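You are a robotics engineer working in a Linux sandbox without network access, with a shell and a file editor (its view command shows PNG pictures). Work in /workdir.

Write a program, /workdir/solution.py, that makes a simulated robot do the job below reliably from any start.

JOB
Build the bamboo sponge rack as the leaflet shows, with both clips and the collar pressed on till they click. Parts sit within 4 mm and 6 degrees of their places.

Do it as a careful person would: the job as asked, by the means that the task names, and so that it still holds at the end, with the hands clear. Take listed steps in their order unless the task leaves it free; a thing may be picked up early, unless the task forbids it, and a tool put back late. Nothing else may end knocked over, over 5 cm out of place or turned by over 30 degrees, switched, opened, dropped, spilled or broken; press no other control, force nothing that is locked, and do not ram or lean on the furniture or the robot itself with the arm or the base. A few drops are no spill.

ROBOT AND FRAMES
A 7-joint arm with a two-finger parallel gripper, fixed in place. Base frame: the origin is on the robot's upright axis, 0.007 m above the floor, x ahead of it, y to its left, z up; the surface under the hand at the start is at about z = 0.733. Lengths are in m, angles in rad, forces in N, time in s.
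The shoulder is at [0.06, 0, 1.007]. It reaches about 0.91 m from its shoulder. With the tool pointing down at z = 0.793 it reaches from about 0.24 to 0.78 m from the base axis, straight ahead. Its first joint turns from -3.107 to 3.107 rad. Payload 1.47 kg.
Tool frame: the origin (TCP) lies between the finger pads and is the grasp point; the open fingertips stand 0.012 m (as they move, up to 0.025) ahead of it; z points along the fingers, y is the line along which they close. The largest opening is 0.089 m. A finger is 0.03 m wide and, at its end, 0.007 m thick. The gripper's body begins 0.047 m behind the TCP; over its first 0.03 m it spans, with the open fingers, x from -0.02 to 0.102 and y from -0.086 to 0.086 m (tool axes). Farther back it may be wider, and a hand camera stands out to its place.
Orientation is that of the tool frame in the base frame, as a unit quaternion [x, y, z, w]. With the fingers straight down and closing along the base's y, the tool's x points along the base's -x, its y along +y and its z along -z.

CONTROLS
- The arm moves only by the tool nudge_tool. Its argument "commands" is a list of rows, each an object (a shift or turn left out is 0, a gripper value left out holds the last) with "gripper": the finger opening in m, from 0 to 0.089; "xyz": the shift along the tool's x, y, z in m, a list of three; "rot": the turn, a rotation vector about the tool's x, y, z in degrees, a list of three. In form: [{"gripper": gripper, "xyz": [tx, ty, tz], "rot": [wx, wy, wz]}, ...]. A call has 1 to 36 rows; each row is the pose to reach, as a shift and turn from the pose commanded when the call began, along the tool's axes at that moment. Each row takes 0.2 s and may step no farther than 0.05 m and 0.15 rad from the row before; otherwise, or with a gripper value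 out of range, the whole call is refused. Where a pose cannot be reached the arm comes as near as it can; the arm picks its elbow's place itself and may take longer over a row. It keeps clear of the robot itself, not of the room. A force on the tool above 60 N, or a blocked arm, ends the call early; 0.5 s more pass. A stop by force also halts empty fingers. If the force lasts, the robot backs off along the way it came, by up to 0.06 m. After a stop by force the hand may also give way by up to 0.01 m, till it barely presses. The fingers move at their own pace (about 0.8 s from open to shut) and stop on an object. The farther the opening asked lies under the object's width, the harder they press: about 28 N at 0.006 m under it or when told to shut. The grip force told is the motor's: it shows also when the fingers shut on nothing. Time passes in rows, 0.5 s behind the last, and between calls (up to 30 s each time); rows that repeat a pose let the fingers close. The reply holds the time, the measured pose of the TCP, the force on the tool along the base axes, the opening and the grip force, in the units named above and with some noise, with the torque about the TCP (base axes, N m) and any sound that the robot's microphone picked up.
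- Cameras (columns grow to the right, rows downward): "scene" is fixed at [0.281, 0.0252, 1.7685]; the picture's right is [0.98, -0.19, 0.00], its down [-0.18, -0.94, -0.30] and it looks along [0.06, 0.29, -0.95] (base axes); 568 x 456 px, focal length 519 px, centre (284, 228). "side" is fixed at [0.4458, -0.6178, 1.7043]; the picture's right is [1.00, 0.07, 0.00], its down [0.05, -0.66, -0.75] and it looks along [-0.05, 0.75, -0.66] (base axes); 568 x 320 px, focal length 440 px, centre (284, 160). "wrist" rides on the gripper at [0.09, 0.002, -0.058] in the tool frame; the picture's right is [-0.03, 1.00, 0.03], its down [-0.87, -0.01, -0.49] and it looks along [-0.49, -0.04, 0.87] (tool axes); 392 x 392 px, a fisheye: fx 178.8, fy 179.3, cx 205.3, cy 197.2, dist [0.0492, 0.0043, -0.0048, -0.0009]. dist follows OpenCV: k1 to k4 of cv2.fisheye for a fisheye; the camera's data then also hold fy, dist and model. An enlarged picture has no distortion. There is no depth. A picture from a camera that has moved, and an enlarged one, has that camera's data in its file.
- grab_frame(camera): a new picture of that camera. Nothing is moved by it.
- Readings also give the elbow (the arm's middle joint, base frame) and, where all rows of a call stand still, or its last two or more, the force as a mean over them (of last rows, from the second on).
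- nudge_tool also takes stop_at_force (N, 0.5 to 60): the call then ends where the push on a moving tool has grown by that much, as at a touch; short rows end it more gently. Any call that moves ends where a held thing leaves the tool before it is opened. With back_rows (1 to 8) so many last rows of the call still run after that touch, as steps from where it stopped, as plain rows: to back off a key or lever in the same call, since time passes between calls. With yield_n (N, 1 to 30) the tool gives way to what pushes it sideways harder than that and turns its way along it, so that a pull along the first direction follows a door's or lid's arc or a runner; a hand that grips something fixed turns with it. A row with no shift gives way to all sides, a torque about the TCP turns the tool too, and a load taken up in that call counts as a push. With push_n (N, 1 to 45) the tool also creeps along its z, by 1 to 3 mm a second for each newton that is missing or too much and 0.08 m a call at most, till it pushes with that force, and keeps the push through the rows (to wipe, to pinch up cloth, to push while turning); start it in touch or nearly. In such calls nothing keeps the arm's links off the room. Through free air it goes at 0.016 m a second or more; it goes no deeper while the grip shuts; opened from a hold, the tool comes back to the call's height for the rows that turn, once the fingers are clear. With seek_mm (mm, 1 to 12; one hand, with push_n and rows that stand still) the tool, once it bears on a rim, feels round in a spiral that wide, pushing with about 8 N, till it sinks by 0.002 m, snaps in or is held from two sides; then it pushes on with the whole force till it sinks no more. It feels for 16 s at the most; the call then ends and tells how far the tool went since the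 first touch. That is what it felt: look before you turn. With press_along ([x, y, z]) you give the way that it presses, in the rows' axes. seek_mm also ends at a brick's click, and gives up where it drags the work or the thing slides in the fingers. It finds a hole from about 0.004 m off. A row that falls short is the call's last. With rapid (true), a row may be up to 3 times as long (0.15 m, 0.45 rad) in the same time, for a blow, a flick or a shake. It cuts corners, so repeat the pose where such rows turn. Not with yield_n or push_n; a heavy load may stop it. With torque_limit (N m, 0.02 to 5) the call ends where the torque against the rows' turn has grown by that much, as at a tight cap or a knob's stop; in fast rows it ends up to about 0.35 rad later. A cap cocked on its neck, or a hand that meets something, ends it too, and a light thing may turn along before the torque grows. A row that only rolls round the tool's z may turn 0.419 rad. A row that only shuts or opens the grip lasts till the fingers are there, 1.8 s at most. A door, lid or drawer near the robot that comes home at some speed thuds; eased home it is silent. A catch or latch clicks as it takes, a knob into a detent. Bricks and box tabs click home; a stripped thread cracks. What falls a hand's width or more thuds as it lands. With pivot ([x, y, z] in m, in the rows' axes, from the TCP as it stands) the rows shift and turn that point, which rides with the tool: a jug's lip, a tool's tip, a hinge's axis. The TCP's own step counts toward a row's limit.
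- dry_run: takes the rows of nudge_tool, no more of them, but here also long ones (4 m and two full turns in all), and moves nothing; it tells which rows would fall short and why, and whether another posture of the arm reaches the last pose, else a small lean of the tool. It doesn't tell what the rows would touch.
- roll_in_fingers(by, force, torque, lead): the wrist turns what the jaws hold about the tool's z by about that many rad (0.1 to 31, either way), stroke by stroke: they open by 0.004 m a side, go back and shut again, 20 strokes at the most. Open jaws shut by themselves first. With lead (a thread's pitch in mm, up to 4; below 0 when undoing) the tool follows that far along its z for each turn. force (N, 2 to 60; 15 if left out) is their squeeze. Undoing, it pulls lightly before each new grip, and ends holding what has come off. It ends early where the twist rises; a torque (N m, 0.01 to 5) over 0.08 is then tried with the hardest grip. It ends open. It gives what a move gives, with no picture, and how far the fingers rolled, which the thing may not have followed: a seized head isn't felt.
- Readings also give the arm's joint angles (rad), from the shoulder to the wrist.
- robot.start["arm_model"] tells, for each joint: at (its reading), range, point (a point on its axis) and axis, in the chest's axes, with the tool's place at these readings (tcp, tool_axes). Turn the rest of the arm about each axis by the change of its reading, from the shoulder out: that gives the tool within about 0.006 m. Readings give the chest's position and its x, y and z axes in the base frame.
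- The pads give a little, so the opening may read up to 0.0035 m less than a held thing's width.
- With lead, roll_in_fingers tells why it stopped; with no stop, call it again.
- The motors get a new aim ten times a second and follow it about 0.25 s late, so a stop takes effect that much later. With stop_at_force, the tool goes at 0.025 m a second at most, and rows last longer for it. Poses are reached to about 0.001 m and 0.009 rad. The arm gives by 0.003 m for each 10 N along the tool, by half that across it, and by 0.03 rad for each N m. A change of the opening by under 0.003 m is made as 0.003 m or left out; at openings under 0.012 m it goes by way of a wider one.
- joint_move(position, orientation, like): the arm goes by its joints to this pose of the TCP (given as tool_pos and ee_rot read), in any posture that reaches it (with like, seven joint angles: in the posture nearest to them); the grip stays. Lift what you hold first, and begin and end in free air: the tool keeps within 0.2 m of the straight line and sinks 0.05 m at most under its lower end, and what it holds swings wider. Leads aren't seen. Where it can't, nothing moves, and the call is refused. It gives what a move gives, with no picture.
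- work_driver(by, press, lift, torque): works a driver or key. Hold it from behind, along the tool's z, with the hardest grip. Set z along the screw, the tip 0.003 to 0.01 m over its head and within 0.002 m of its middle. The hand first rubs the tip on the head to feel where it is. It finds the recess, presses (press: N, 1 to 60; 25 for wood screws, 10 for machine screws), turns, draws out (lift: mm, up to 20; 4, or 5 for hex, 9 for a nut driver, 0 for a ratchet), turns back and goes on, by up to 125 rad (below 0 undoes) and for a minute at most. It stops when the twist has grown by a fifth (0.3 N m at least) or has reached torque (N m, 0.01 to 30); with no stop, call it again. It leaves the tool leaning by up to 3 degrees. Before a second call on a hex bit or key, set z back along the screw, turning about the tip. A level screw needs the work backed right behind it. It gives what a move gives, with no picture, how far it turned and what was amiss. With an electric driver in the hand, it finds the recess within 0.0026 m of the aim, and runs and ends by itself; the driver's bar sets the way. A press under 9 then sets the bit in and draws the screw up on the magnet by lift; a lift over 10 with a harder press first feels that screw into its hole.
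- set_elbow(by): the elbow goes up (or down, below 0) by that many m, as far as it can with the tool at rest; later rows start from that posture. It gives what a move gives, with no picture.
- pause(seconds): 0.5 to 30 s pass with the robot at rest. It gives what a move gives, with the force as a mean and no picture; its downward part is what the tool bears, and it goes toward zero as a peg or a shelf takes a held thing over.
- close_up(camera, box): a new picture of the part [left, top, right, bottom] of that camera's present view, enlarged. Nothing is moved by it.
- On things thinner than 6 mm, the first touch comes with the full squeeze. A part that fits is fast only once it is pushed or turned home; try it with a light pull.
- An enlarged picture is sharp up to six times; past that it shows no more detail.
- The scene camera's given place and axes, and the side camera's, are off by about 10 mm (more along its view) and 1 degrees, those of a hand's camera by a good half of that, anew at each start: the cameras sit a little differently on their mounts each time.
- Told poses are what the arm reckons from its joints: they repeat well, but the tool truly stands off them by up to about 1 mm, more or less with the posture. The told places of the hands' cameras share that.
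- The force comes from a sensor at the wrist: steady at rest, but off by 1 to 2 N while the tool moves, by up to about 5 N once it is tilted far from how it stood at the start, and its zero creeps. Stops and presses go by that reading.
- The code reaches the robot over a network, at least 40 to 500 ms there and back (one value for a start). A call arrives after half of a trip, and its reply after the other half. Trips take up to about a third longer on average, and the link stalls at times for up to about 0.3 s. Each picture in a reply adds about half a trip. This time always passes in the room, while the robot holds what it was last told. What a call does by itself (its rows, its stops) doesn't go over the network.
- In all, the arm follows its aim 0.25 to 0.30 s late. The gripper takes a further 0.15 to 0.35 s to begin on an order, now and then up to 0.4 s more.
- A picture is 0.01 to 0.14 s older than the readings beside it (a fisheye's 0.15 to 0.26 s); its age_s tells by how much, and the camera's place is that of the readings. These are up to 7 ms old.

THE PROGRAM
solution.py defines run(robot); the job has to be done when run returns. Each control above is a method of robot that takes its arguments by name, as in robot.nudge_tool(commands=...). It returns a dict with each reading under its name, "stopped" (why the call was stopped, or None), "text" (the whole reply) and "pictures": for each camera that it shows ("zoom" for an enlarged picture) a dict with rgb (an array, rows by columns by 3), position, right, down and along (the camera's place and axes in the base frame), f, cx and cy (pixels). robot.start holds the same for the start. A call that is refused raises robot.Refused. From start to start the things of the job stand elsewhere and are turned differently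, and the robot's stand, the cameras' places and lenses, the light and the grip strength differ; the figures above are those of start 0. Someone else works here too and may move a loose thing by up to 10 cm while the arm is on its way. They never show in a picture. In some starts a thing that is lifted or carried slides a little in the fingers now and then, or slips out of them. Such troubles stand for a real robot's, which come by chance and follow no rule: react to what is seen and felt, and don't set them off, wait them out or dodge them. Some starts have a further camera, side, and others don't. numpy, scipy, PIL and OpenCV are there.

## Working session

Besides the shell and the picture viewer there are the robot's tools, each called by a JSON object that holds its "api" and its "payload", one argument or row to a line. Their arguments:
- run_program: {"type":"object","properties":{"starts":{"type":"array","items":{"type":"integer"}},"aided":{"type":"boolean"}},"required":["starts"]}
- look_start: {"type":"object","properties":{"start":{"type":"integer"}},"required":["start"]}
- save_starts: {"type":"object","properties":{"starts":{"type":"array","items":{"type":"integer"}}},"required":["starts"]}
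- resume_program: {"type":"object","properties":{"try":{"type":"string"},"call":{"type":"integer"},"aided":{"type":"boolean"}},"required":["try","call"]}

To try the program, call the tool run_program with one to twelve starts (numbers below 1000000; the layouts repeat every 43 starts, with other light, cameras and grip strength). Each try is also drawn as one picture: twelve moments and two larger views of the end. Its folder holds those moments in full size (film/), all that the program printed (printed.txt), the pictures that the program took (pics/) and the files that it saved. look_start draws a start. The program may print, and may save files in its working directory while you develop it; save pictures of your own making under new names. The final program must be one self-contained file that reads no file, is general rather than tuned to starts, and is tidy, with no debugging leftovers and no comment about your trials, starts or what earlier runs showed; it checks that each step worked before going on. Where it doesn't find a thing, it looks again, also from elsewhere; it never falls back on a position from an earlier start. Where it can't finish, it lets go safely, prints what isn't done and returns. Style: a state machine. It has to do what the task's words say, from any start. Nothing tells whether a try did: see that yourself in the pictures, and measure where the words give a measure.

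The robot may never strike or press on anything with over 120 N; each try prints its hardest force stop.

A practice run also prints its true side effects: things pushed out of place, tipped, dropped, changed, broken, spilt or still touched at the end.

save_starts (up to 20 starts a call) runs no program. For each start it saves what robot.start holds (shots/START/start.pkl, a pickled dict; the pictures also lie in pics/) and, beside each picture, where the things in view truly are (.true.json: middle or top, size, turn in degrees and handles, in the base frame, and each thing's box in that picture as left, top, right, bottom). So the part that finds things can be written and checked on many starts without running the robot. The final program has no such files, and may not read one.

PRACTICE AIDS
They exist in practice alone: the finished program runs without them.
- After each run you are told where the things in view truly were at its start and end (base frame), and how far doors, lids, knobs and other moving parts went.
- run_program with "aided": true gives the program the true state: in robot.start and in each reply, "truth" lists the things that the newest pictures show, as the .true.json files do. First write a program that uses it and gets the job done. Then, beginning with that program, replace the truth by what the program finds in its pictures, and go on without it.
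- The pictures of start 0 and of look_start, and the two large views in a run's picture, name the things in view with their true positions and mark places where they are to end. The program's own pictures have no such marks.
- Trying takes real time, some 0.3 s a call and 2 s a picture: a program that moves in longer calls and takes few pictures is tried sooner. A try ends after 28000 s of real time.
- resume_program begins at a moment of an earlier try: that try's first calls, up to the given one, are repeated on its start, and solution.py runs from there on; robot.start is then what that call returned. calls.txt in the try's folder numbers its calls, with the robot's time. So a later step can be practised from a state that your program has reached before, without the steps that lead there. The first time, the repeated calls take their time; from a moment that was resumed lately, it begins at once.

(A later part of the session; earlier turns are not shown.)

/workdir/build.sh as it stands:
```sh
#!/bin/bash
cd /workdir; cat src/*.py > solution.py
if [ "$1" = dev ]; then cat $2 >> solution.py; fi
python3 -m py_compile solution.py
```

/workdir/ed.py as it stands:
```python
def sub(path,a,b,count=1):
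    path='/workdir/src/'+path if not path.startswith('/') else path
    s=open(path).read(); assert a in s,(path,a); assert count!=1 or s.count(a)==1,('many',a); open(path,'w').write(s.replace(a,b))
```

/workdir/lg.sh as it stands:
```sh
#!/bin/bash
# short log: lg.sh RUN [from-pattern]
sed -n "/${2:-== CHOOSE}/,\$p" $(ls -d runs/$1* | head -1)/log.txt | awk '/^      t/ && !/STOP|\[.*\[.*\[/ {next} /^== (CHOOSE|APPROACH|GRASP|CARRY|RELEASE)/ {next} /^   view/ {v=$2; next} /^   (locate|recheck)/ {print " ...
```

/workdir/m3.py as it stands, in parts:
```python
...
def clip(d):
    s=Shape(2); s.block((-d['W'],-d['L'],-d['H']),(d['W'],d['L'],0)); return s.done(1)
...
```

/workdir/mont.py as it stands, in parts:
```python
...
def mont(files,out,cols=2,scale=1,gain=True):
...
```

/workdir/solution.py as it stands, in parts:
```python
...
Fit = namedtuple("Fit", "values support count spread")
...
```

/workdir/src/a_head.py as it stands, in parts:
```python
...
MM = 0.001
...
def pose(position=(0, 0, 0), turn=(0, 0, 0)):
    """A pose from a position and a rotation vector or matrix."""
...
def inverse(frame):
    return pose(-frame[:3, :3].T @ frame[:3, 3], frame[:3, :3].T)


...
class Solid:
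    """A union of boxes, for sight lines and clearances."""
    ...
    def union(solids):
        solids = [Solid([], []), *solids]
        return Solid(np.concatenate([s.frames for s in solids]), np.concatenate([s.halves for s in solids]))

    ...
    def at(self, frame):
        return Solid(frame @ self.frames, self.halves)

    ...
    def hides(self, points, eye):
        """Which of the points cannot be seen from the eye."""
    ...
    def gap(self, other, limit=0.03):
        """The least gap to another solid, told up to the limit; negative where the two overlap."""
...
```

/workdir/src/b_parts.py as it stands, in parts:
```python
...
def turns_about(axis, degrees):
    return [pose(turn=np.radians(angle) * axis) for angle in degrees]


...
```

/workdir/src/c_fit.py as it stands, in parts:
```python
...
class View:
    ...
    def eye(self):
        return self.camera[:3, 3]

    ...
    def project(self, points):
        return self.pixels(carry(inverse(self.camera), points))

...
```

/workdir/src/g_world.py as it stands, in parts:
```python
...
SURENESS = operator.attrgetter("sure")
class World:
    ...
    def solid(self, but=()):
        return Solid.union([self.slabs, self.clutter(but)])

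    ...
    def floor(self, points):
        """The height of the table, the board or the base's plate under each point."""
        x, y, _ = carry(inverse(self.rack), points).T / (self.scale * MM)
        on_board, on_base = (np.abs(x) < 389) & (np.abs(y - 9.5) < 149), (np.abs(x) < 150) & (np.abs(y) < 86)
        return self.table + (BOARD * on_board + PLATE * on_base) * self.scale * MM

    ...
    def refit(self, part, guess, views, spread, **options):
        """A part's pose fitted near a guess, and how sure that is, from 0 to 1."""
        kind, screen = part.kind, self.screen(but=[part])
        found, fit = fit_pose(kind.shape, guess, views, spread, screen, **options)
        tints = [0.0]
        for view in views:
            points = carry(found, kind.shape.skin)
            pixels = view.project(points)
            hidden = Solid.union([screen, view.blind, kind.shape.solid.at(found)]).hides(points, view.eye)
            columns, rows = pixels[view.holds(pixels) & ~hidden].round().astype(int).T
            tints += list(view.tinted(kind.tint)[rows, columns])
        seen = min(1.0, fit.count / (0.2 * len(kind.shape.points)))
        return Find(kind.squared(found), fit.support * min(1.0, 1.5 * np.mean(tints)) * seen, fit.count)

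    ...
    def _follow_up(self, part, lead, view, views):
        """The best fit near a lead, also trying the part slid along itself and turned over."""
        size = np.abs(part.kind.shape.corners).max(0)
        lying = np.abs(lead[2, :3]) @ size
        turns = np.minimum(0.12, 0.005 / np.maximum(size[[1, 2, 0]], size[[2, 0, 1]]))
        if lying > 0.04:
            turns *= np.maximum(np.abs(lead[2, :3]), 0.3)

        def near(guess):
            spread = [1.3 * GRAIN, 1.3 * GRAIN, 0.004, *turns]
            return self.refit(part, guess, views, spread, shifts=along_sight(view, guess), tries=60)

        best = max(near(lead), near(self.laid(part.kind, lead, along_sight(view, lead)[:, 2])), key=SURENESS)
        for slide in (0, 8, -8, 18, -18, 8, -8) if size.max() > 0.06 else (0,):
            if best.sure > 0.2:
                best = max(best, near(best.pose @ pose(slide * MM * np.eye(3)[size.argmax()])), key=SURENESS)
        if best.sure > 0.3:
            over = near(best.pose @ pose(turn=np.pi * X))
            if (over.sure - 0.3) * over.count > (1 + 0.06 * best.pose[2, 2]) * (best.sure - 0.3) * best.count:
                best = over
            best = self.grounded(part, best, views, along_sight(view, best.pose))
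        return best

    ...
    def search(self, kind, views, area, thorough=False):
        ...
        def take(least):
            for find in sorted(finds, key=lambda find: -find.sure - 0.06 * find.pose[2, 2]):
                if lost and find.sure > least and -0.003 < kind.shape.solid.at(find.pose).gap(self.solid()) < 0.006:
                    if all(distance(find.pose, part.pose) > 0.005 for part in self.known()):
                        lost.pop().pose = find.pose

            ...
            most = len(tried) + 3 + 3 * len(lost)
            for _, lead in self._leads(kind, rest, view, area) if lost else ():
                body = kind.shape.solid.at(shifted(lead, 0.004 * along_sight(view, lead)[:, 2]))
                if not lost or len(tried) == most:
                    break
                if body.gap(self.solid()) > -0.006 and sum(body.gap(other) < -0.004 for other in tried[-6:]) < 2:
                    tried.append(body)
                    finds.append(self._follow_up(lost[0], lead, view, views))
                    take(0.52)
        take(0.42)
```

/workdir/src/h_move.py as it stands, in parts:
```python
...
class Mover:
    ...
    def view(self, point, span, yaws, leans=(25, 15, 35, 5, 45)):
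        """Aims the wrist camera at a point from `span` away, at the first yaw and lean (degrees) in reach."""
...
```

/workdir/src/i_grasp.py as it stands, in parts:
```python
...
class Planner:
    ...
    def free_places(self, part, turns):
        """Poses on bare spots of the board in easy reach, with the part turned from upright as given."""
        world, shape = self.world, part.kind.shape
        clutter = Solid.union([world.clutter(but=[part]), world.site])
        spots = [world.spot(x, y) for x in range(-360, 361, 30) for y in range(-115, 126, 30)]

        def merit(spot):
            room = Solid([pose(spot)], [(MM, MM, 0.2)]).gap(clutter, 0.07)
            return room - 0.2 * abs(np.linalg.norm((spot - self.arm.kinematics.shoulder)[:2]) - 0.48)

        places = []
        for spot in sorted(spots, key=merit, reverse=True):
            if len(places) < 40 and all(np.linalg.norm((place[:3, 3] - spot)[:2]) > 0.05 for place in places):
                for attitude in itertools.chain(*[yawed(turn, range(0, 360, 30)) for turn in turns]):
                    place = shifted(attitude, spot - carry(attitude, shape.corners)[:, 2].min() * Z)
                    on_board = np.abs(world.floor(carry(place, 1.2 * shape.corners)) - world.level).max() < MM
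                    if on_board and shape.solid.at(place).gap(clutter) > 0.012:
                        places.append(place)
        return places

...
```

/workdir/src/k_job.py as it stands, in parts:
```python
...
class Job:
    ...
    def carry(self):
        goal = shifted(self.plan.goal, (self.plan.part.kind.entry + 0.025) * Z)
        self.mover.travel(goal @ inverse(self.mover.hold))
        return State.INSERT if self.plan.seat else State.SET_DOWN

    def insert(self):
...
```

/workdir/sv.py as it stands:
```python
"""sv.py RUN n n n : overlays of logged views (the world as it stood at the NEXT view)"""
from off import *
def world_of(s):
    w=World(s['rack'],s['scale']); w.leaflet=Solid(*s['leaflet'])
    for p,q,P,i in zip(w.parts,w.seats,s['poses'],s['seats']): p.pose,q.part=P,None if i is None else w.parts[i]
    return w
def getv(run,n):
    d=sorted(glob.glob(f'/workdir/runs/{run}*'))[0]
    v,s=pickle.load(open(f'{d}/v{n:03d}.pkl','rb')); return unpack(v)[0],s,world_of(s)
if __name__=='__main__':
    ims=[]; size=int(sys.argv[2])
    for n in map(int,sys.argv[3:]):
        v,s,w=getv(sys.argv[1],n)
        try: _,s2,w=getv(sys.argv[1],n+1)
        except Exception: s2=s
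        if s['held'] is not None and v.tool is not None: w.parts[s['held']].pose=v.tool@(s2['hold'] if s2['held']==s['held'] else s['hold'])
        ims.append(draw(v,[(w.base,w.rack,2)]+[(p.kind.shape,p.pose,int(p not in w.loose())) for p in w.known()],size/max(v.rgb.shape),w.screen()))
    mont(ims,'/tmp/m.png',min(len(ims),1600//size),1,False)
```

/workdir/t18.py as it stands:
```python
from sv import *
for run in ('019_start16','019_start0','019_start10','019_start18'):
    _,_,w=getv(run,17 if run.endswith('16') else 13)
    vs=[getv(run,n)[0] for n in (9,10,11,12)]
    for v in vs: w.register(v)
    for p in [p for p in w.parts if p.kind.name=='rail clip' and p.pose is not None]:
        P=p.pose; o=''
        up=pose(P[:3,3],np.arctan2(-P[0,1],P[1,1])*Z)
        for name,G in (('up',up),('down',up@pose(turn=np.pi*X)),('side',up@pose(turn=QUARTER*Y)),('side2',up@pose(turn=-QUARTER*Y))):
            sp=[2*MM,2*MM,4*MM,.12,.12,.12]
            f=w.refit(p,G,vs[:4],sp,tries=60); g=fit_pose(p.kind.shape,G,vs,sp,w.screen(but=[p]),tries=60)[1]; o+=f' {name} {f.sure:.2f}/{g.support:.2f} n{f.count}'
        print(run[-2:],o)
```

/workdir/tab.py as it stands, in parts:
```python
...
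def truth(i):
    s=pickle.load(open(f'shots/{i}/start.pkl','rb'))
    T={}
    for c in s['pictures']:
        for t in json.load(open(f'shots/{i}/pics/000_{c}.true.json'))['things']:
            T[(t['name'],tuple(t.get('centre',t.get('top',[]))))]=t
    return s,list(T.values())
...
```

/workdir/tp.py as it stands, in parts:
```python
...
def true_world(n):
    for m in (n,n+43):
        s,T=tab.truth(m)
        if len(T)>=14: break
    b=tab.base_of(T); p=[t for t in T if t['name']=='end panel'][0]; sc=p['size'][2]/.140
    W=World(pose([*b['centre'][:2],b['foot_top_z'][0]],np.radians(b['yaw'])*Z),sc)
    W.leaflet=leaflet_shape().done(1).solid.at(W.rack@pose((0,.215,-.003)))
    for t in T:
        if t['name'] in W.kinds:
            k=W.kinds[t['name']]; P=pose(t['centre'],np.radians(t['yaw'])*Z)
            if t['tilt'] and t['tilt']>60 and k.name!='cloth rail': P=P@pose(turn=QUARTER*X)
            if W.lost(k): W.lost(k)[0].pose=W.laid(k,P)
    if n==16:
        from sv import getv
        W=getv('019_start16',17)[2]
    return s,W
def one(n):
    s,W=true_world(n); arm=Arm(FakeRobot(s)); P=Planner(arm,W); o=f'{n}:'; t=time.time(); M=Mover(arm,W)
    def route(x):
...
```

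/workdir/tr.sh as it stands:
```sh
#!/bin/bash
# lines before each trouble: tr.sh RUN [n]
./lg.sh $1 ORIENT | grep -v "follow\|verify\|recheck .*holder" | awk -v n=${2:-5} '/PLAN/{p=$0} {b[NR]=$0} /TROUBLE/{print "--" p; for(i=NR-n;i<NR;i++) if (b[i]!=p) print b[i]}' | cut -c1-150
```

```bash
cd /workdir && python3 - <<'E'
from ed import sub
sub('g_world.py',"hidden = Solid.union([screen, view.blind, kind.shape.solid.at(found)]).hides(points, view.eye)","hidden = Solid.union([screen, view.blind]).hides(points, view.eye)")
sub('g_world.py','''also trying the part slid along itself and turned over."""
        size = np.abs(part.kind.shape.corners).max(0)
        lying = np.abs(lead[2, :3]) @ size
''','''also trying the part slid along itself, rolled and turned over."""
        size = np.abs(part.kind.shape.corners).max(0)
        lying, lengthwise = np.abs(lead[2, :3]) @ size, np.eye(3)[size.argmax()]
''')
sub('g_world.py','''pose(slide * MM * np.eye(3)[size.argmax()])), key=SURENESS)
        if best.sure > 0.3:
''','''pose(slide * MM * lengthwise)), key=SURENESS)
        if best.sure > 0.3:
            best = max(best, *[near(best.pose @ roll) for roll in turns_about(lengthwise, (90, -90))], key=SURENESS)
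''')
sub('g_world.py',"take(0.52)","take(0.57)")
sub('i_grasp.py',"for x in range(-360, 361, 30) for y in range(-115, 126, 30)]","for x in range(-360, 361, 30) for y in range(-120, 141, 20)]")
sub('i_grasp.py','''                    on_board = np.abs(world.floor(carry(place, 1.2 * shape.corners)) - world.level).max() < MM
                    if on_board and shape.solid.at(place).gap(clutter) > 0.012:''','''                    on_board = np.abs(world.floor(carry(place, footing)) - world.level).max() < MM
                    if on_board and shape.solid.at(place).gap(clutter) > 0.008:''')
sub('i_grasp.py','''        places = []
        for spot in sorted''','''        places, footing = [], np.clip(1.2 * shape.corners, -0.065, 0.065)
        for spot in sorted''')
sub('/workdir/tp.py',"""        W=getv('019_start16',17)[2]
""","""        W=getv('019_start16',17)[2]
        for p in W.parts:
            if p.kind.name=='rail clip': p.pose=pose(p.pose[:3,3],np.arctan2(-p.pose[0,1],p.pose[1,1])*Z)
""")
E
python3 t18.py; python3 - <<'E'
import sys; sys.path.insert(0,'/workdir')
import tab
for n in list(range(20))+list(range(43,63)):
    x=[(t['name'],t['tilt']) for t in tab.truth(n)[1] if t['tilt'] and t['tilt']>8 and t['name']!='cloth rail']
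    if x: print(n,x)
E
python3 tp.py
```

```text
16  up 0.76/0.76 n222 down 0.54/0.54 n328 side 0.49/0.49 n297 side2 0.55/0.55 n236
16  up 0.68/0.68 n336 down 0.49/0.49 n457 side 0.53/0.53 n381 side2 0.52/0.52 n418
t0  up 0.79/0.79 n193 down 0.54/0.54 n290 side 0.54/0.54 n173 side2 0.47/0.47 n179
t0  up 0.75/0.75 n263 down 0.54/0.54 n383 side 0.59/0.59 n312 side2 0.52/0.52 n319
10  up 0.79/0.79 n223 down 0.57/0.57 n319 side 0.60/0.60 n271 side2 0.61/0.61 n250
10  up 0.74/0.74 n276 down 0.55/0.55 n387 side 0.60/0.60 n355 side2 0.57/0.57 n322
18  up 0.81/0.81 n176 down 0.55/0.55 n279 side 0.71/0.71 n248 side2 0.66/0.66 n253
18  up 0.75/0.75 n222 down 0.56/0.56 n318 side 0.59/0.59 n253 side2 0.53/0.53 n241
2 [('brush collar', 27)]
5 [('brush collar', 28)]
14 [('scourer holder', 23)]
16 [('slat', 90), ('slat', 90)]
45 [('brush collar', 27)]
48 [('brush collar', 28)]
57 [('scourer holder', 18)]
59 [('slat', 90), ('slat', 90)]
0: slat 4.1, 15s
1: 11s
2: EARLY ASIDE clip 1.6 p10 w18, 13s
3: 11s
4: 10s
5: 11s
6: 11s
7: 10s
8: 12s
9: 12s
10: EARLY ASIDE clip 0.9 w18, 11s
11: 12s
12: slat 4.1 p10, 11s
13: 11s
14: 13s
15: 9s
16: EARLY ASIDE slat 8.3 L15/15 p6 w21, ASIDE slat 6.8 L45/45 w21, slat 14.5 L30/60, ASIDE slat 6.9 L45/45 w21, slat 13.3 L45/45, 18s
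17: slat 4.1 p10, 11s
18: EARLY ASIDE slat 2.3 p6, 12s
19: slat 4.5 p6, 14s
```

```bash
cd /workdir && rm -f resume.pkl STOP; echo 8 > MAXTROUBLE; ./build.sh dev dev_log.py; df -h /workdir | tail -1; du -sh runs
```

```text
/dev/vda        252G  3.6G   78G   5% /
1.9G	runs
```

{"api": "run_program", "payload": {
  "starts": [16,0,10,3]
}}

```text
start 16: the program crashed; ended at 5 s after 5 calls; force stops 0; side effects: none; picture: runs/020_start16/film.png
truly, at the start (base frame, m): end panel middle [0.589, 0.332, 0.816], turned 133.0 degrees; end panel middle [0.622, 0.298, 0.816], turned 133.0 degrees; slat middle [0.217, 0.462, 0.76], turned -46.0 degrees; slat middle [0.566, 0.528, 0.743], turned 130.0 degrees; slat middle [0.177, 0.758, 0.743], turned 55.0 degrees; slat middle [0.219, 0.657, 0.76], turned -137.0 degrees; cloth rail middle [0.192, 0.686, 0.758], turned -137.0 degrees; brush holder middle [0.722, 0.253, 0.795], turned 131.0 degrees; scourer holder middle [0.677, 0.189, 0.77], turned -69.0 degrees; rail clip middle [0.375, 0.301, 0.757], turned -167.0 degrees; rail clip middle [0.494, 0.233, 0.757], turned -18.0 degrees; brush collar middle [0.562, 0.137, 0.758], turned -40.0 degrees
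truly, at the end (base frame, m): end panel middle [0.589, 0.332, 0.816], turned 133.0 degrees; end panel middle [0.622, 0.298, 0.816], turned 133.0 degrees; slat middle [0.217, 0.462, 0.76], turned -46.0 degrees; slat middle [0.566, 0.528, 0.743], turned 130.0 degrees; slat middle [0.177, 0.758, 0.743], turned 55.0 degrees; slat middle [0.219, 0.657, 0.76], turned -137.0 degrees; cloth rail middle [0.192, 0.686, 0.758], turned -137.0 degrees; brush holder middle [0.722, 0.253, 0.795], turned 131.0 degrees; scourer holder middle [0.677, 0.189, 0.77], turned -69.0 degrees; rail clip middle [0.375, 0.301, 0.757], turned -167.0 degrees; rail clip middle [0.494, 0.233, 0.757], turned -18.0 degrees; brush collar middle [0.562, 0.137, 0.758], turned -40.0 degrees
Traceback (most recent call last):
  File "solution.py", line 2103, in run
    state = j.step(state)
  File "solution.py", line 2058, in new
    r = old(self, *a, **k)
  File "solution.py", line 1744, in step
    return getattr(self, state.name.lower())()
           ~~~~~~~~~~~~~~~~~~~~~~~~~~~~~~~~~^^
  File "solution.py", line 1838, in orient
    view, found = sight_base(arm, self.middle)
                  ~~~~~~~~~~^^^^^^^^^^^^^^^^^^
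  File "solution.py", line 1637, in sight_base
    rough, _ = find_fixture(whole, shape, "dark", pose(middle), 0.35, range(0, 360, 3), (-0.03, 0, 0.03), 0.003)
               ~~~~~~~~~~~~^^^^^^^^^^^^^^^^^^^^^^^^^^^^^^^^^^^^^^^^^^^^^^^^^^^^^^^^^^^^^^^^^^^^^^^^^^^^^^^^^^^^^
  File "solution.py", line 1027, in find_fixture
    return max(fits, key=lambda found: found[1].support, default=(guess, Fit(None, 0.0, 0, None)))
                                                                         ~~~^^^^^^^^^^^^^^^^^^^^
TypeError: Fit.__new__() takes 4 positional arguments but 5 were given

start 0: the program crashed; ended at 5 s after 5 calls; force stops 0; side effects: none; picture: runs/020_start0/film.png
truly, at the start (base frame, m): end panel middle [0.562, 0.23, 0.813], turned 129.0 degrees; end panel middle [0.592, 0.192, 0.813], turned 129.0 degrees; slat middle [0.283, 0.493, 0.756], turned -141.0 degrees; slat middle [0.257, 0.525, 0.756], turned -141.0 degrees; slat middle [0.3, 0.585, 0.756], turned -141.0 degrees; slat middle [0.124, 0.661, 0.751], turned 80.0 degrees; cloth rail middle [0.192, 0.602, 0.754], turned -143.0 degrees; brush holder middle [0.674, 0.167, 0.791], turned -115.0 degrees; scourer holder middle [0.594, 0.096, 0.765], turned 170.0 degrees; rail clip middle [0.371, 0.164, 0.753], turned 152.0 degrees; rail clip middle [0.329, 0.22, 0.753], turned -106.0 degrees; brush collar middle [0.465, 0.077, 0.754], turned -65.0 degrees; rack base middle [0.396, 0.34, 0.76], turned -51.0 degrees; rack parts board middle [0.403, 0.346, 0.747], turned -51.0 degrees
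truly, at the end (base frame, m): end panel middle [0.562, 0.23, 0.813], turned 129.0 degrees; end panel middle [0.592, 0.192, 0.813], turned 129.0 degrees; slat middle [0.283, 0.493, 0.756], turned -141.0 degrees; slat middle [0.257, 0.525, 0.756], turned -141.0 degrees; slat middle [0.3, 0.585, 0.756], turned -141.0 degrees; slat middle [0.124, 0.661, 0.751], turned 80.0 degrees; cloth rail middle [0.192, 0.602, 0.754], turned -143.0 degrees; brush holder middle [0.674, 0.167, 0.791], turned -115.0 degrees; scourer holder middle [0.594, 0.096, 0.765], turned 170.0 degrees; rail clip middle [0.371, 0.164, 0.753], turned 152.0 degrees; rail clip middle [0.329, 0.22, 0.753], turned -106.0 degrees; brush collar middle [0.465, 0.077, 0.754], turned -65.0 degrees
Traceback (most recent call last):
  File "solution.py", line 2103, in run
    state = j.step(state)
  File "solution.py", line 2058, in new
    r = old(self, *a, **k)
  File "solution.py", line 1744, in step
    return getattr(self, state.name.lower())()
           ~~~~~~~~~~~~~~~~~~~~~~~~~~~~~~~~~^^
  File "solution.py", line 1838, in orient
    view, found = sight_base(arm, self.middle)
                  ~~~~~~~~~~^^^^^^^^^^^^^^^^^^
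  File "solution.py", line 1637, in sight_base
    rough, _ = find_fixture(whole, shape, "dark", pose(middle), 0.35, range(0, 360, 3), (-0.03, 0, 0.03), 0.003)
               ~~~~~~~~~~~~^^^^^^^^^^^^^^^^^^^^^^^^^^^^^^^^^^^^^^^^^^^^^^^^^^^^^^^^^^^^^^^^^^^^^^^^^^^^^^^^^^^^^
  File "solution.py", line 1027, in find_fixture
    return max(fits, key=lambda found: found[1].support, default=(guess, Fit(None, 0.0, 0, None)))
                                                                         ~~~^^^^^^^^^^^^^^^^^^^^
TypeError: Fit.__new__() takes 4 positional arguments but 5 were given

start 10: the program crashed; ended at 4 s after 5 calls; force stops 0; side effects: none; picture: runs/020_start10/film.png
truly, at the start (base frame, m): end panel middle [0.671, 0.27, 0.81], turned 144.0 degrees; end panel middle [0.71, 0.242, 0.81], turned 144.0 degrees; slat middle [0.337, 0.451, 0.753], turned -126.0 degrees; slat middle [0.304, 0.474, 0.753], turned -126.0 degrees; slat middle [0.271, 0.498, 0.753], turned -126.0 degrees; slat middle [0.238, 0.522, 0.753], turned -126.0 degrees; cloth rail middle [0.252, 0.645, 0.749], turned -128.0 degrees; brush holder middle [0.779, 0.132, 0.788], turned -122.0 degrees; scourer holder middle [0.634, 0.105, 0.762], turned -179.0 degrees; rail clip middle [0.609, 0.404, 0.75], turned 180.0 degrees; rail clip middle [0.375, 0.256, 0.75], turned 96.0 degrees; brush collar middle [0.712, 0.033, 0.751], turned 10.0 degrees; rack base middle [0.484, 0.333, 0.758], turned -36.0 degrees
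truly, at the end (base frame, m): end panel middle [0.671, 0.27, 0.81], turned 144.0 degrees; end panel middle [0.71, 0.242, 0.81], turned 144.0 degrees; slat middle [0.337, 0.451, 0.753], turned -126.0 degrees; slat middle [0.304, 0.474, 0.753], turned -126.0 degrees; slat middle [0.271, 0.498, 0.753], turned -126.0 degrees; slat middle [0.238, 0.522, 0.753], turned -126.0 degrees; cloth rail middle [0.252, 0.645, 0.749], turned -128.0 degrees; brush holder middle [0.779, 0.132, 0.788], turned -122.0 degrees; scourer holder middle [0.634, 0.105, 0.762], turned -179.0 degrees; rail clip middle [0.609, 0.404, 0.75], turned 180.0 degrees; rail clip middle [0.375, 0.256, 0.75], turned 96.0 degrees; brush collar middle [0.712, 0.033, 0.751], turned 10.0 degrees
Traceback (most recent call last):
  File "solution.py", line 2103, in run
    state = j.step(state)
  File "solution.py", line 2058, in new
    r = old(self, *a, **k)
  File "solution.py", line 1744, in step
    return getattr(self, state.name.lower())()
           ~~~~~~~~~~~~~~~~~~~~~~~~~~~~~~~~~^^
  File "solution.py", line 1838, in orient
    view, found = sight_base(arm, self.middle)
                  ~~~~~~~~~~^^^^^^^^^^^^^^^^^^
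  File "solution.py", line 1637, in sight_base
    rough, _ = find_fixture(whole, shape, "dark", pose(middle), 0.35, range(0, 360, 3), (-0.03, 0, 0.03), 0.003)
               ~~~~~~~~~~~~^^^^^^^^^^^^^^^^^^^^^^^^^^^^^^^^^^^^^^^^^^^^^^^^^^^^^^^^^^^^^^^^^^^^^^^^^^^^^^^^^^^^^
  File "solution.py", line 1027, in find_fixture
    return max(fits, key=lambda found: found[1].support, default=(guess, Fit(None, 0.0, 0, None)))
                                                                         ~~~^^^^^^^^^^^^^^^^^^^^
TypeError: Fit.__new__() takes 4 positional arguments but 5 were given

start 3: the program crashed; ended at 5 s after 5 calls; force stops 0; side effects: none; picture: runs/020_start3/film.png
truly, at the start (base frame, m): end panel middle [0.609, 0.307, 0.816], turned 137.0 degrees; end panel middle [0.644, 0.275, 0.816], turned 137.0 degrees; slat middle [0.312, 0.522, 0.761], turned -133.0 degrees; slat middle [0.283, 0.548, 0.761], turned -133.0 degrees; slat middle [0.255, 0.575, 0.761], turned -133.0 degrees; slat middle [0.226, 0.602, 0.761], turned -133.0 degrees; cloth rail middle [0.118, 0.641, 0.753], turned -78.0 degrees; brush holder middle [0.583, 0.132, 0.795], turned 166.0 degrees; scourer holder middle [0.724, 0.249, 0.77], turned -132.0 degrees; rail clip middle [0.271, 0.4, 0.758], turned 39.0 degrees; rail clip middle [0.614, 0.054, 0.758], turned 163.0 degrees; brush collar middle [0.438, 0.215, 0.759], turned 145.0 degrees
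truly, at the end (base frame, m): end panel middle [0.609, 0.307, 0.816], turned 137.0 degrees; end panel middle [0.644, 0.275, 0.816], turned 137.0 degrees; slat middle [0.312, 0.522, 0.761], turned -133.0 degrees; slat middle [0.283, 0.548, 0.761], turned -133.0 degrees; slat middle [0.255, 0.575, 0.761], turned -133.0 degrees; slat middle [0.226, 0.602, 0.761], turned -133.0 degrees; cloth rail middle [0.118, 0.641, 0.753], turned -78.0 degrees; brush holder middle [0.583, 0.132, 0.795], turned 166.0 degrees; scourer holder middle [0.724, 0.249, 0.77], turned -132.0 degrees; rail clip middle [0.271, 0.4, 0.758], turned 39.0 degrees; rail clip middle [0.614, 0.054, 0.758], turned 163.0 degrees; brush collar middle [0.438, 0.215, 0.759], turned 145.0 degrees
Traceback (most recent call last):
  File "solution.py", line 2103, in run
    state = j.step(state)
  File "solution.py", line 2058, in new
    r = old(self, *a, **k)
  File "solution.py", line 1744, in step
    return getattr(self, state.name.lower())()
           ~~~~~~~~~~~~~~~~~~~~~~~~~~~~~~~~~^^
  File "solution.py", line 1838, in orient
    view, found = sight_base(arm, self.middle)
                  ~~~~~~~~~~^^^^^^^^^^^^^^^^^^
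  File "solution.py", line 1637, in sight_base
    rough, _ = find_fixture(whole, shape, "dark", pose(middle), 0.35, range(0, 360, 3), (-0.03, 0, 0.03), 0.003)
               ~~~~~~~~~~~~^^^^^^^^^^^^^^^^^^^^^^^^^^^^^^^^^^^^^^^^^^^^^^^^^^^^^^^^^^^^^^^^^^^^^^^^^^^^^^^^^^^^^
  File "solution.py", line 1027, in find_fixture
    return max(fits, key=lambda found: found[1].support, default=(guess, Fit(None, 0.0, 0, None)))
                                                                         ~~~^^^^^^^^^^^^^^^^^^^^
TypeError: Fit.__new__() takes 4 positional arguments but 5 were given
```

```bash
cd /workdir && grep -n "Fit(\|Find(\|Plan(\|Pick(\|Sight(" src/*.py | cut -c1-150; python3 - <<'E'
from ed import sub
s=open('/workdir/src/f_find.py').read()
if "Fit(None, 0.0, 0, None)" in s: sub('f_find.py',"Fit(None, 0.0, 0, None)","Fit(None, 0.0, 0)")
E
grep -n "Fit(None" src/f_find.py; python3 -m pyflakes --version 2>&1 | head -1; ./build.sh; python3 - <<'E'
import ast,builtins,symtable
src=open('/workdir/solution.py').read(); top=symtable.symtable(src,'s','exec'); G={s.get_name() for s in top.get_symbols() if s.is_assigned() or s.is_imported() or s.is_namespace()}
used=set()
def walk(t):
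    for s in t.get_symbols():
        if s.is_referenced() and (s.is_global() or t is top):
            used.add(s.get_name())
            if s.get_name() not in G and not hasattr(builtins,s.get_name()): print('undefined',t.get_name(),s.get_name())
    for c in t.get_children(): walk(c)
walk(top); print('unused',G-used)
T=ast.parse(src); st={n.attr for n in ast.walk(T) if isinstance(n,ast.Attribute) and isinstance(n.ctx,ast.Store)}|{n.name for n in ast.walk(T) if isinstance(n,ast.FunctionDef)}|{n.target.id for n in ast.walk(T) if isinstance(n,ast.AnnAssign)}
ld={n.attr for n in ast.walk(T) if isinstance(n,ast.Attribute) and isinstance(n.ctx,ast.Load) and not (isinstance(n.value,ast.Name) and n.value.id in('np','cv2','itertools','functools','State','Rotation'))}
print('attrs not defined here:',sorted(ld-st))
E
./build.sh dev dev_log.py
```

```text
src/c_fit.py:132:            return Fit(values[:-1], 0.0, 0)
src/c_fit.py:144:    return Fit(values[:-1], float(hits[best].mean()), len(weights))
src/c_fit.py:158:    fit = fit_edges([Sight(view, shape, seen_from(view), screen) for view in views], spread, tries)
src/f_find.py:81:    return max(fits, key=lambda found: found[1].support, default=(guess, Fit(None, 0.0, 0, None)))
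src/g_world.py:96:        sights = [Sight(view, shape, in_camera, self.screen()) for shape in (self.base, self.board)]
src/g_world.py:128:        return Find(kind.squared(found), fit.support * min(1.0, 1.5 * np.mean(tints)) * seen, fit.count)
src/g_world.py:141:            return Sight(view, shape, lambda values: front @ bearer(values, number), self.screen(but=[part, newcomer]))
src/g_world.py:146:            return Find(bearer(fit.values, 0) @ seat.place, fit.support, fit.count)
src/g_world.py:150:        return Find(pose(ends[:, :3, 3].mean(0), turned(ends[0], swing)[:3, :3]), fit.support, fit.count)
src/i_grasp.py:65:                    yield Pick(cost, raised, inverse(raised) @ canted @ part.pose, pinch.width)
src/i_grasp.py:108:        best = Plan(np.inf)
src/i_grasp.py:117:                    plan = Plan(cost + at_pick(i)[0] + crowding, part, inverse(part.pose) @ pick_tools[i],
81:    return max(fits, key=lambda found: found[1].support, default=(guess, Fit(None, 0.0, 0)))
python3.13: No module named pyflakes
unused {'run'}
attrs not defined here: ['Enum', 'Refused', 'T', '_replace', 'all', 'any', 'append', 'argmax', 'as_matrix', 'as_quat', 'as_rotvec', 'astype', 'attrgetter', 'axis', 'clip', 'close_up', 'conj', 'contextmanager', 'copy', 'cost', 'default_rng', 'distortPoints', 'findall', 'fun', 'get', 'goal', 'grab_frame', 'high', 'inv', 'join', 'joint_move', 'low', 'max', 'mean', 'min', 'ndim', 'norm', 'normal', 'nudge_tool', 'pause', 'permutation', 'point', 'pop', 'ravel', 'real', 'reshape', 'round', 'span', 'start', 'sum', 'support', 'suppress', 'sure', 'tolist', 'transpose', 'turn', 'uniform', 'value', 'values', 'width', 'x']
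```

{"api": "run_program", "payload": {
  "starts": [16,0]
}}

```text
start 16: the program ran to its end; ended at 453 s after 267 calls; force stops 0; side effects: none; picture: runs/021_start16/film.png
truly, at the start (base frame, m): end panel middle [0.589, 0.332, 0.816], turned 133.0 degrees; end panel middle [0.622, 0.298, 0.816], turned 133.0 degrees; slat middle [0.217, 0.462, 0.76], turned -46.0 degrees; slat middle [0.566, 0.528, 0.743], turned 130.0 degrees; slat middle [0.177, 0.758, 0.743], turned 55.0 degrees; slat middle [0.219, 0.657, 0.76], turned -137.0 degrees; cloth rail middle [0.192, 0.686, 0.758], turned -137.0 degrees; brush holder middle [0.722, 0.253, 0.795], turned 131.0 degrees; scourer holder middle [0.677, 0.189, 0.77], turned -69.0 degrees; rail clip middle [0.375, 0.301, 0.757], turned -167.0 degrees; rail clip middle [0.494, 0.233, 0.757], turned -18.0 degrees; brush collar middle [0.562, 0.137, 0.758], turned -40.0 degrees
truly, at the end (base frame, m): end panel middle [0.338, 0.517, 0.829], turned -47.0 degrees; end panel middle [0.399, 0.429, 0.785], turned -117.0 degrees; slat middle [0.217, 0.462, 0.76], turned -46.0 degrees; slat middle [0.387, 0.63, 0.754], turned -30.0 degrees; slat middle [0.177, 0.758, 0.743], turned 55.0 degrees; slat middle [0.219, 0.657, 0.76], turned -137.0 degrees; cloth rail middle [0.192, 0.686, 0.758], turned -137.0 degrees; brush holder middle [0.722, 0.253, 0.795], turned 131.0 degrees; scourer holder middle [0.677, 0.189, 0.77], turned -69.0 degrees; rail clip middle [0.375, 0.301, 0.757], turned -167.0 degrees; rail clip middle [0.494, 0.233, 0.757], turned -18.0 degrees; brush collar middle [0.562, 0.137, 0.758], turned -40.0 degrees; rack base middle [0.421, 0.428, 0.765], turned -47.0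 degrees; rack parts board middle [0.428, 0.435, 0.752], turned -47.0 degrees; rack leaflet middle [0.566, 0.746, 0.871], turned -43.0 degrees
Could not bring it over its goal: the arm was held up.
Could not plan the next move: no end panel is to be had.
real 652 troubles 8 open 11

start 0: the program ran to its end; ended at 778 s after 533 calls; force stops 0; side effects: none; picture: runs/021_start0/film.png
truly, at the start (base frame, m): end panel middle [0.562, 0.23, 0.813], turned 129.0 degrees; end panel middle [0.592, 0.192, 0.813], turned 129.0 degrees; slat middle [0.283, 0.493, 0.756], turned -141.0 degrees; slat middle [0.257, 0.525, 0.756], turned -141.0 degrees; slat middle [0.3, 0.585, 0.756], turned -141.0 degrees; slat middle [0.124, 0.661, 0.751], turned 80.0 degrees; cloth rail middle [0.192, 0.602, 0.754], turned -143.0 degrees; brush holder middle [0.674, 0.167, 0.791], turned -115.0 degrees; scourer holder middle [0.594, 0.096, 0.765], turned 170.0 degrees; rail clip middle [0.371, 0.164, 0.753], turned 152.0 degrees; rail clip middle [0.329, 0.22, 0.753], turned -106.0 degrees; brush collar middle [0.465, 0.077, 0.754], turned -65.0 degrees; rack base middle [0.396, 0.34, 0.76], turned -51.0 degrees; rack parts board middle [0.403, 0.346, 0.747], turned -51.0 degrees
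truly, at the end (base frame, m): end panel middle [0.421, 0.31, 0.827], turned -51.0 degrees; end panel middle [0.317, 0.437, 0.827], turned -51.0 degrees; slat middle [0.362, 0.368, 0.802], turned 129.0 degrees; slat middle [0.32, 0.333, 0.802], turned 129.0 degrees; slat middle [0.341, 0.35, 0.802], turned 129.0 degrees; slat middle [0.383, 0.385, 0.802], turned -51.0 degrees; cloth rail middle [0.41, 0.414, 0.88], turned 129.0 degrees; brush holder middle [0.498, 0.283, 0.805], turned -75.0 degrees; scourer holder middle [0.433, 0.228, 0.779], turned 174.0 degrees; rail clip middle [0.464, 0.348, 0.896], turned 129.0 degrees; rail clip middle [0.361, 0.474, 0.896], turned -51.0 degrees; brush collar middle [0.498, 0.283, 0.852], turned -63.0 degrees
Could not see that the part sits in its seat: the end panel is not in its seat.
real 671 troubles 1 open 0
```

```bash
cd /workdir && ./tr.sh 021_start0 8; echo ======; grep -n "TROUBLE" runs/021_start16/log.txt | head -3; n=$(grep -n "TROUBLE" runs/021_start16/log.txt | head -1 | cut -d: -f1); sed -n "$((n-22)),$((n+6))p" runs/021_start16/log.txt | sed 's/  */ /g' | cut -c1-230
```

```text
-- PLAN end panel seat 0 cost 0.5 from [238.8 58.3 68.6] to [-124.3 0. 81.8] w 10 open 26 lean [0. 0.1] tcp [0. 57.3 61.5]
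 hold sure [0.72] n 234 change [0. 0. -0.][-0. 0. -0.]
v17 locate sure 0.73 n 359 off [-0.4 0.1 -0.6][-0.1 -0.3 0.] part-seat [0.2 0. 21.8][0.3 0.2 -0.3]
 hold sure [0.75] n 234 change [0. -0. -0.][-0.1 0.1 0.1]
v18 locate sure 0.68 n 532 off [-0.4 -0.5 -0.9][0.3 -0.3 0.] part-seat [0.2 1.3 1.9][-0.6 0.1 0.1]
 sits True
== CHECK real 135 sim 133.8
v19 locate sure 0.68 n 558 off [-0.5 -0.9 -0.6][0.5 -0.3 0.] part-seat [0.4 1.2 1.8][-0.8 0. 0.1]
 sits False
======
127:   TROUBLE
711:   TROUBLE
== APPROACH real 114 sim 138.2
 t 139.9 at [ 236.9 -134.6 208. ] F [-0.5 0.4 0.1] w 26.8 
 t 141.6 at [ 236.8 -134.6 207.5] F [-0.5 0.3 -0.3] w 26.8 
 t 143.8 at [232.8 0.6 204.9] F [-0.5 0.1 -0.1] w 26.8 
 t 145.7 at [233. 1. 181.7] F [-0.4 0.3 0. ] w 26.8 
 t 147.1 at [233. 1. 181.7] F [-0.4 0.4 -0.1] w 26.8 
 view 16 scene (456, 568)
 view 17 wrist (392, 392)
 recheck end panel sure 0.63 n 393 moved [ 0.8 -0.3 0.3][ 0. -0. -0.3]
 recheck brush holder sure 0.80 n 218 moved [ 1.4 -0.7 -0. ][-0. -0.1 -0. ]
 recheck scourer holder sure 0.71 n 175 moved [ 1.3 -1. -0.1][-0. 0. -0.]
 view 18 wrist (784, 295)
 recheck end panel sure 0.69 n 267 moved [ 0.6 -0.3 0.2][ 0.1 0. -0.1]
== GRASP real 120 sim 147.1
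 t 150.7 at [233.2 1.1 171.5] F [-0.6 0.5 0. ] w 26.8 
 t 155.1 at [233. 0.6 126.4] F [-0.7 0.6 -0.4] w 26.8 
 t 157.2 at [233.1 0.6 126.7] F [-0.9 0.5 -0.4] w 9.5 
 t 159.9 at [233.4 0.7 156.7] F [-0.3 0.5 -0.7] w 9.5 
== CARRY real 128 sim 159.9
 t 161.7 at [232.9 0.4 286. ] F [-0.5 0.5 -0.5] w 9.5 
 t 164.8 at [-26.1 64.5 289. ] F [-2.2 2. -1. ] w 0.0 STOP the held thing left the tool ['heard: thud', 'stopped: the held thing left the tool; the commanded pose is now the measured one']
 t 166.1 at [-23.7 64.5 288.3] F [-0.6 0.7 -0.4] w 0.0 
 TROUBLE
== RECOVER real 135 sim 166.1
 t 168.4 at [-23.7 64.5 288.3] F [-0.7 0.8 -0.4] w 24.8 
 t 171.1 at [-23.5 64.4 318.5] F [-0.3 0.6 -0.3] w 24.8 
== SURVEY real 136 sim 171.1
 t 173.8 at [ 385.7 -317.6 278. ] F [-0.5 0.8 0. ] w 24.8 
 t 175.1 at [ 385.8 -317.8 277.9] F [-0.7 0.5 0.3] w 24.8 
```

```bash
cd /workdir && sed -n '127,$p' runs/021_start16/log.txt | grep -v "^      t" | sed 's/  */ /g; s/\[ /[/g' | awk '/view/{printf "%s%s ", $2,substr($3,1,1); next} /follow/ && /sure 0\.[012]/ {next} /recheck|locate|hold|verify/ && !/panel/ {next} /^== (GRASP|CARRY|RELEASE|INSERT|APPROACH)/{next} {print}' | cut -c1-190 | head -60; python3 sv.py 021_start16 520 21 
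```

```text
 TROUBLE
== RECOVER real 135 sim 166.1
== SURVEY real 136 sim 171.1
19s 20w 21w 22w  recheck end panel sure 0.65 n 901 moved [-0.6 0.3 -0.4][-0.1 -0.1 0.1]
 recheck end panel sure 0.11 n 537 moved [-0.8 2.4 -3. ][0.3 -3.3 -2.6]
 follow end panel sure 0.65 n 901 at [185. 56.9 66.2] up [-0. 0. 1.] real 185
23s 24w 25w 26w  follow end panel sure 0.50 n 231 at [-95.8 85.8 -15.8] up [1. -0. -0.2] real 331
27s 28w 29w 30w 31w 32w 33w  follow end panel sure 0.31 n 505 at [-75.1 -66.1 -1.7] up [-1. 0. 0.] real 384
 follow end panel sure 0.51 n 210 at [-303.2 57.3 -9.5] up [-1. -0. -0.1] real 387
 follow end panel sure 0.34 n 260 at [179.4 84.7 -8.3] up [-1. 0. -0.1] real 398
 follow end panel sure 0.31 n 610 at [302.9 -61.3 -5.9] up [-1. -0. 0.] real 401
 follow end panel sure 0.30 n 370 at [-3. -65.8 -2.7] up [1. -0. 0.] real 408
 follow end panel sure 0.46 n 194 at [-293.1 84.9 -6.8] up [1. 0. -0.] real 413
 follow end panel sure 0.30 n 379 at [-4.3 -65.9 -3.1] up [1. -0. 0.] real 421
 follow end panel sure 0.30 n 352 at [4.6 -65.8 -2.8] up [1. -0. 0.] real 422
 follow end panel sure 0.46 n 323 at [158.7 -66.6 -10.1] up [1. 0. -0.1] real 423
 follow end panel sure 0.46 n 237 at [273.6 84.4 -6.5] up [1. 0. -0.] real 427
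 follow end panel sure 0.52 n 203 at [-243.7 85.5 -8.3] up [1. 0. -0.] real 428
 follow end panel sure 0.60 n 164 at [-264.5 85.3 -8.1] up [1. 0. -0.] real 429
 follow end panel sure 0.43 n 527 at [295.6 -68.9 -6. ] up [1. -0. 0.] real 431
 follow end panel sure 0.31 n 260 at [265.3 84.6 -9.5] up [1. -0. -0.1] real 434
 panel [185. 56.9 66.2]T0; panel LOST; holder [333.8 99.3 44.9]T0; holder [349.6 22.4 20.2]T0; collar [308.9 -96.5 8.6]T0; l clip [192.5 -80.7 7.6]T0; l clip [61.7 -120.8 7.6]T0; slat [-406.
== CHOOSE real 568 sim 328.0
 PLAN slat seat None cost 1.9 from [255.7 -55.1 4.8] to [-170.4 113.6 4.2] w 21 open 37 lean [0. 0.1] tcp [-0. -21.1 -0. ]
34s 35w  recheck end panel sure 0.72 n 197 moved [-0. -0.1 0.1][0.1 0.1 0.3]
36w == SET_DOWN real 595 sim 387.6
37w == CHOOSE real 608 sim 404.6
 PLAN end panel seat 0 cost 0.5 from [185. 56.8 66.3] to [-120.9 0. 79.5] w 9 open 25 lean [0.1 0. ] tcp [0. 55.7 60.2]
38s 39w 40w  recheck end panel sure 0.68 n 262 moved [0.6 -0.2 0.3][0.1 0.1 -0.4]
41w 42w 43w  verify end panel sure 0.78/0.78 n 236 offset 1.3 off [-0.2 0.5 1.1][0. 0. 0.1]
 sits True
== CHECK real 651 sim 452.3
44w  verify end panel sure 0.75/0.76 n 267 offset 2.1 off [0.2 1. 1.1][-0.8 0.4 0.1]
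 sits True
== CHOOSE real 652 sim 452.3
 TROUBLE
```

View /tmp/m.png

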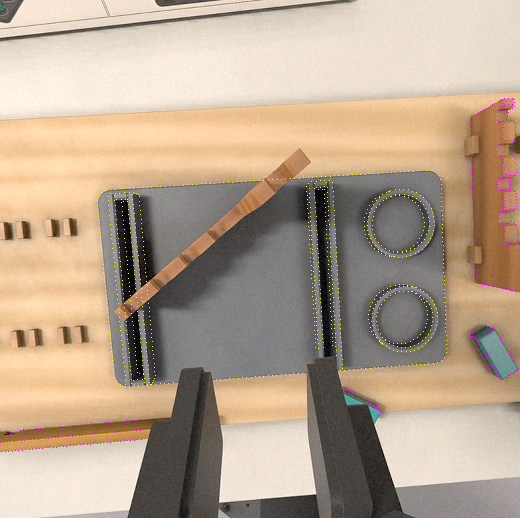

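```bash
cd /workdir && cat > cr.py <<'E'
"""cr.py RUN x y z r size n...: crops of logged views about a rack point (mm)"""
from sv import *
run=sys.argv[1]; x,y,z,r,size=map(float,sys.argv[2:7]); ims=[]
for n in map(int,sys.argv[7:]):
    v,s,w=getv(run,n); p=carry(w.rack,np.array([x,y,z])*MM); u=v.project(p); k=size/2/(r*MM*v.focal/carry(inverse(v.camera),p)[2])
    im=cv2.warpAffine(v.rgb,np.c_[k*np.eye(2),size/2-k*u],(int(size),)*2,flags=cv2.INTER_CUBIC).astype(float); ims.append((np.clip(im/np.percentile(im,99),0,1)**.7*255).astype('uint8'))
mont(ims,'/tmp/m.png',min(len(ims),int(1500//size)),1,False)
E
python3 cr.py 021_start16 -20 -10 30 130 300 19 24 25 26
```

```text
(no output)
```

View /tmp/m.png

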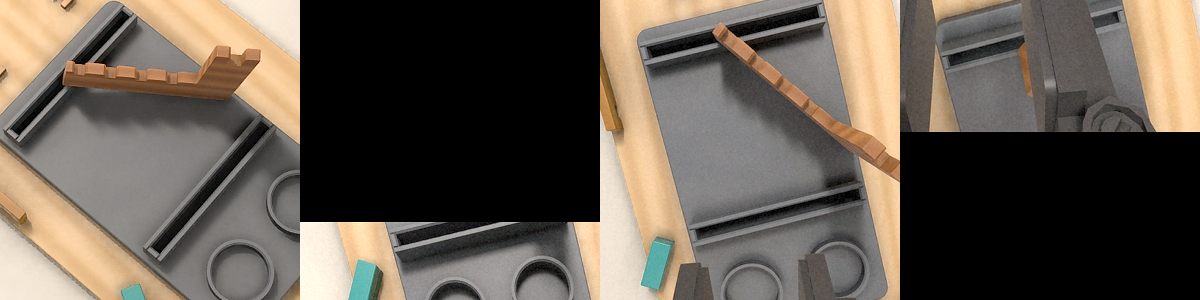

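```bash
cd /workdir && for f in runs/0*/log.txt; do c=$(grep -c "== CARRY" $f); [ $c -gt 0 ] && echo "$f carries $c drops $(grep -c 'left the tool' $f) $(grep 'left the tool' $f | awk '{print $2,$4,$5,$6,$7}') slides: $(awk '/PLAN/{p=$2 $3} /== (INSERT|SET_DOWN)/{if(c){n=1;c=0}} /== CARRY/{c=1} /hold sure/ && n==1 {n=0; sub(/.*change/,""); gsub(/[\[\]]/," "); if ($1*$1+$3*$3>2 || $5*$5>6) printf "%s(%s,%s,%s) ",p,$1,$3,$5}' $f)"; done; grep -n -i "slip\|slid\|moved" runs/021_start16/calls.txt runs/021_start16/printed.txt | head; ls runs/021_start16 | grep -v "pkl"
```

```text
runs/012_start0/log.txt carries 2 drops 1 110.2 [121.7 -38.9 173.5] F slides: 
runs/013_start0/log.txt carries 2 drops 1 137.9 [-69.8 65.2 311.1] F slides: slatseat(1.1,-0.9,0.5) 
runs/014_start1/log.txt carries 4 drops 0  slides: 
runs/015_start1/log.txt carries 7 drops 0  slides: 
runs/017_start1/log.txt carries 1 drops 0  slides: 
runs/018_start1/log.txt carries 3 drops 0  slides: 
runs/019_start0/log.txt carries 16 drops 0  slides: slatseat(0.8,1.4,1.2) railclip(-1.4,1.8,-0.3) railclip(-0.7,1.3,-0.4) scourerholder(1.6,-0.3,-0.7) 
runs/019_start10/log.txt carries 19 drops 3 859.8 [110.3 38.8 141. ]
916.2 [109.1 38.8 141.6] F
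944.8 [109.7 38.6 141. ] slides: slatseat(-1.,1.1,-0.7) 
runs/019_start16/log.txt carries 6 drops 0  slides: endpanel(0.9,1.6,-1.9) slatseat(0.5,1.6,0.1) 
runs/019_start18/log.txt carries 12 drops 0  slides: 
runs/021_start0/log.txt carries 12 drops 0  slides: slatseat(-0.8,2.3,0.7) railclip(-2.,2.1,-0.2) brushholder(1.6,16.7,0.2) 
runs/021_start16/log.txt carries 4 drops 1 164.8 [-26.1 64.5 289. ] slides: slatseat(0.1,0.9,-2.6) slatseat(-0.1,2.9,0.1) 
calls.txt
film
film.png
log.txt
pics
printed.txt
solution.py
```

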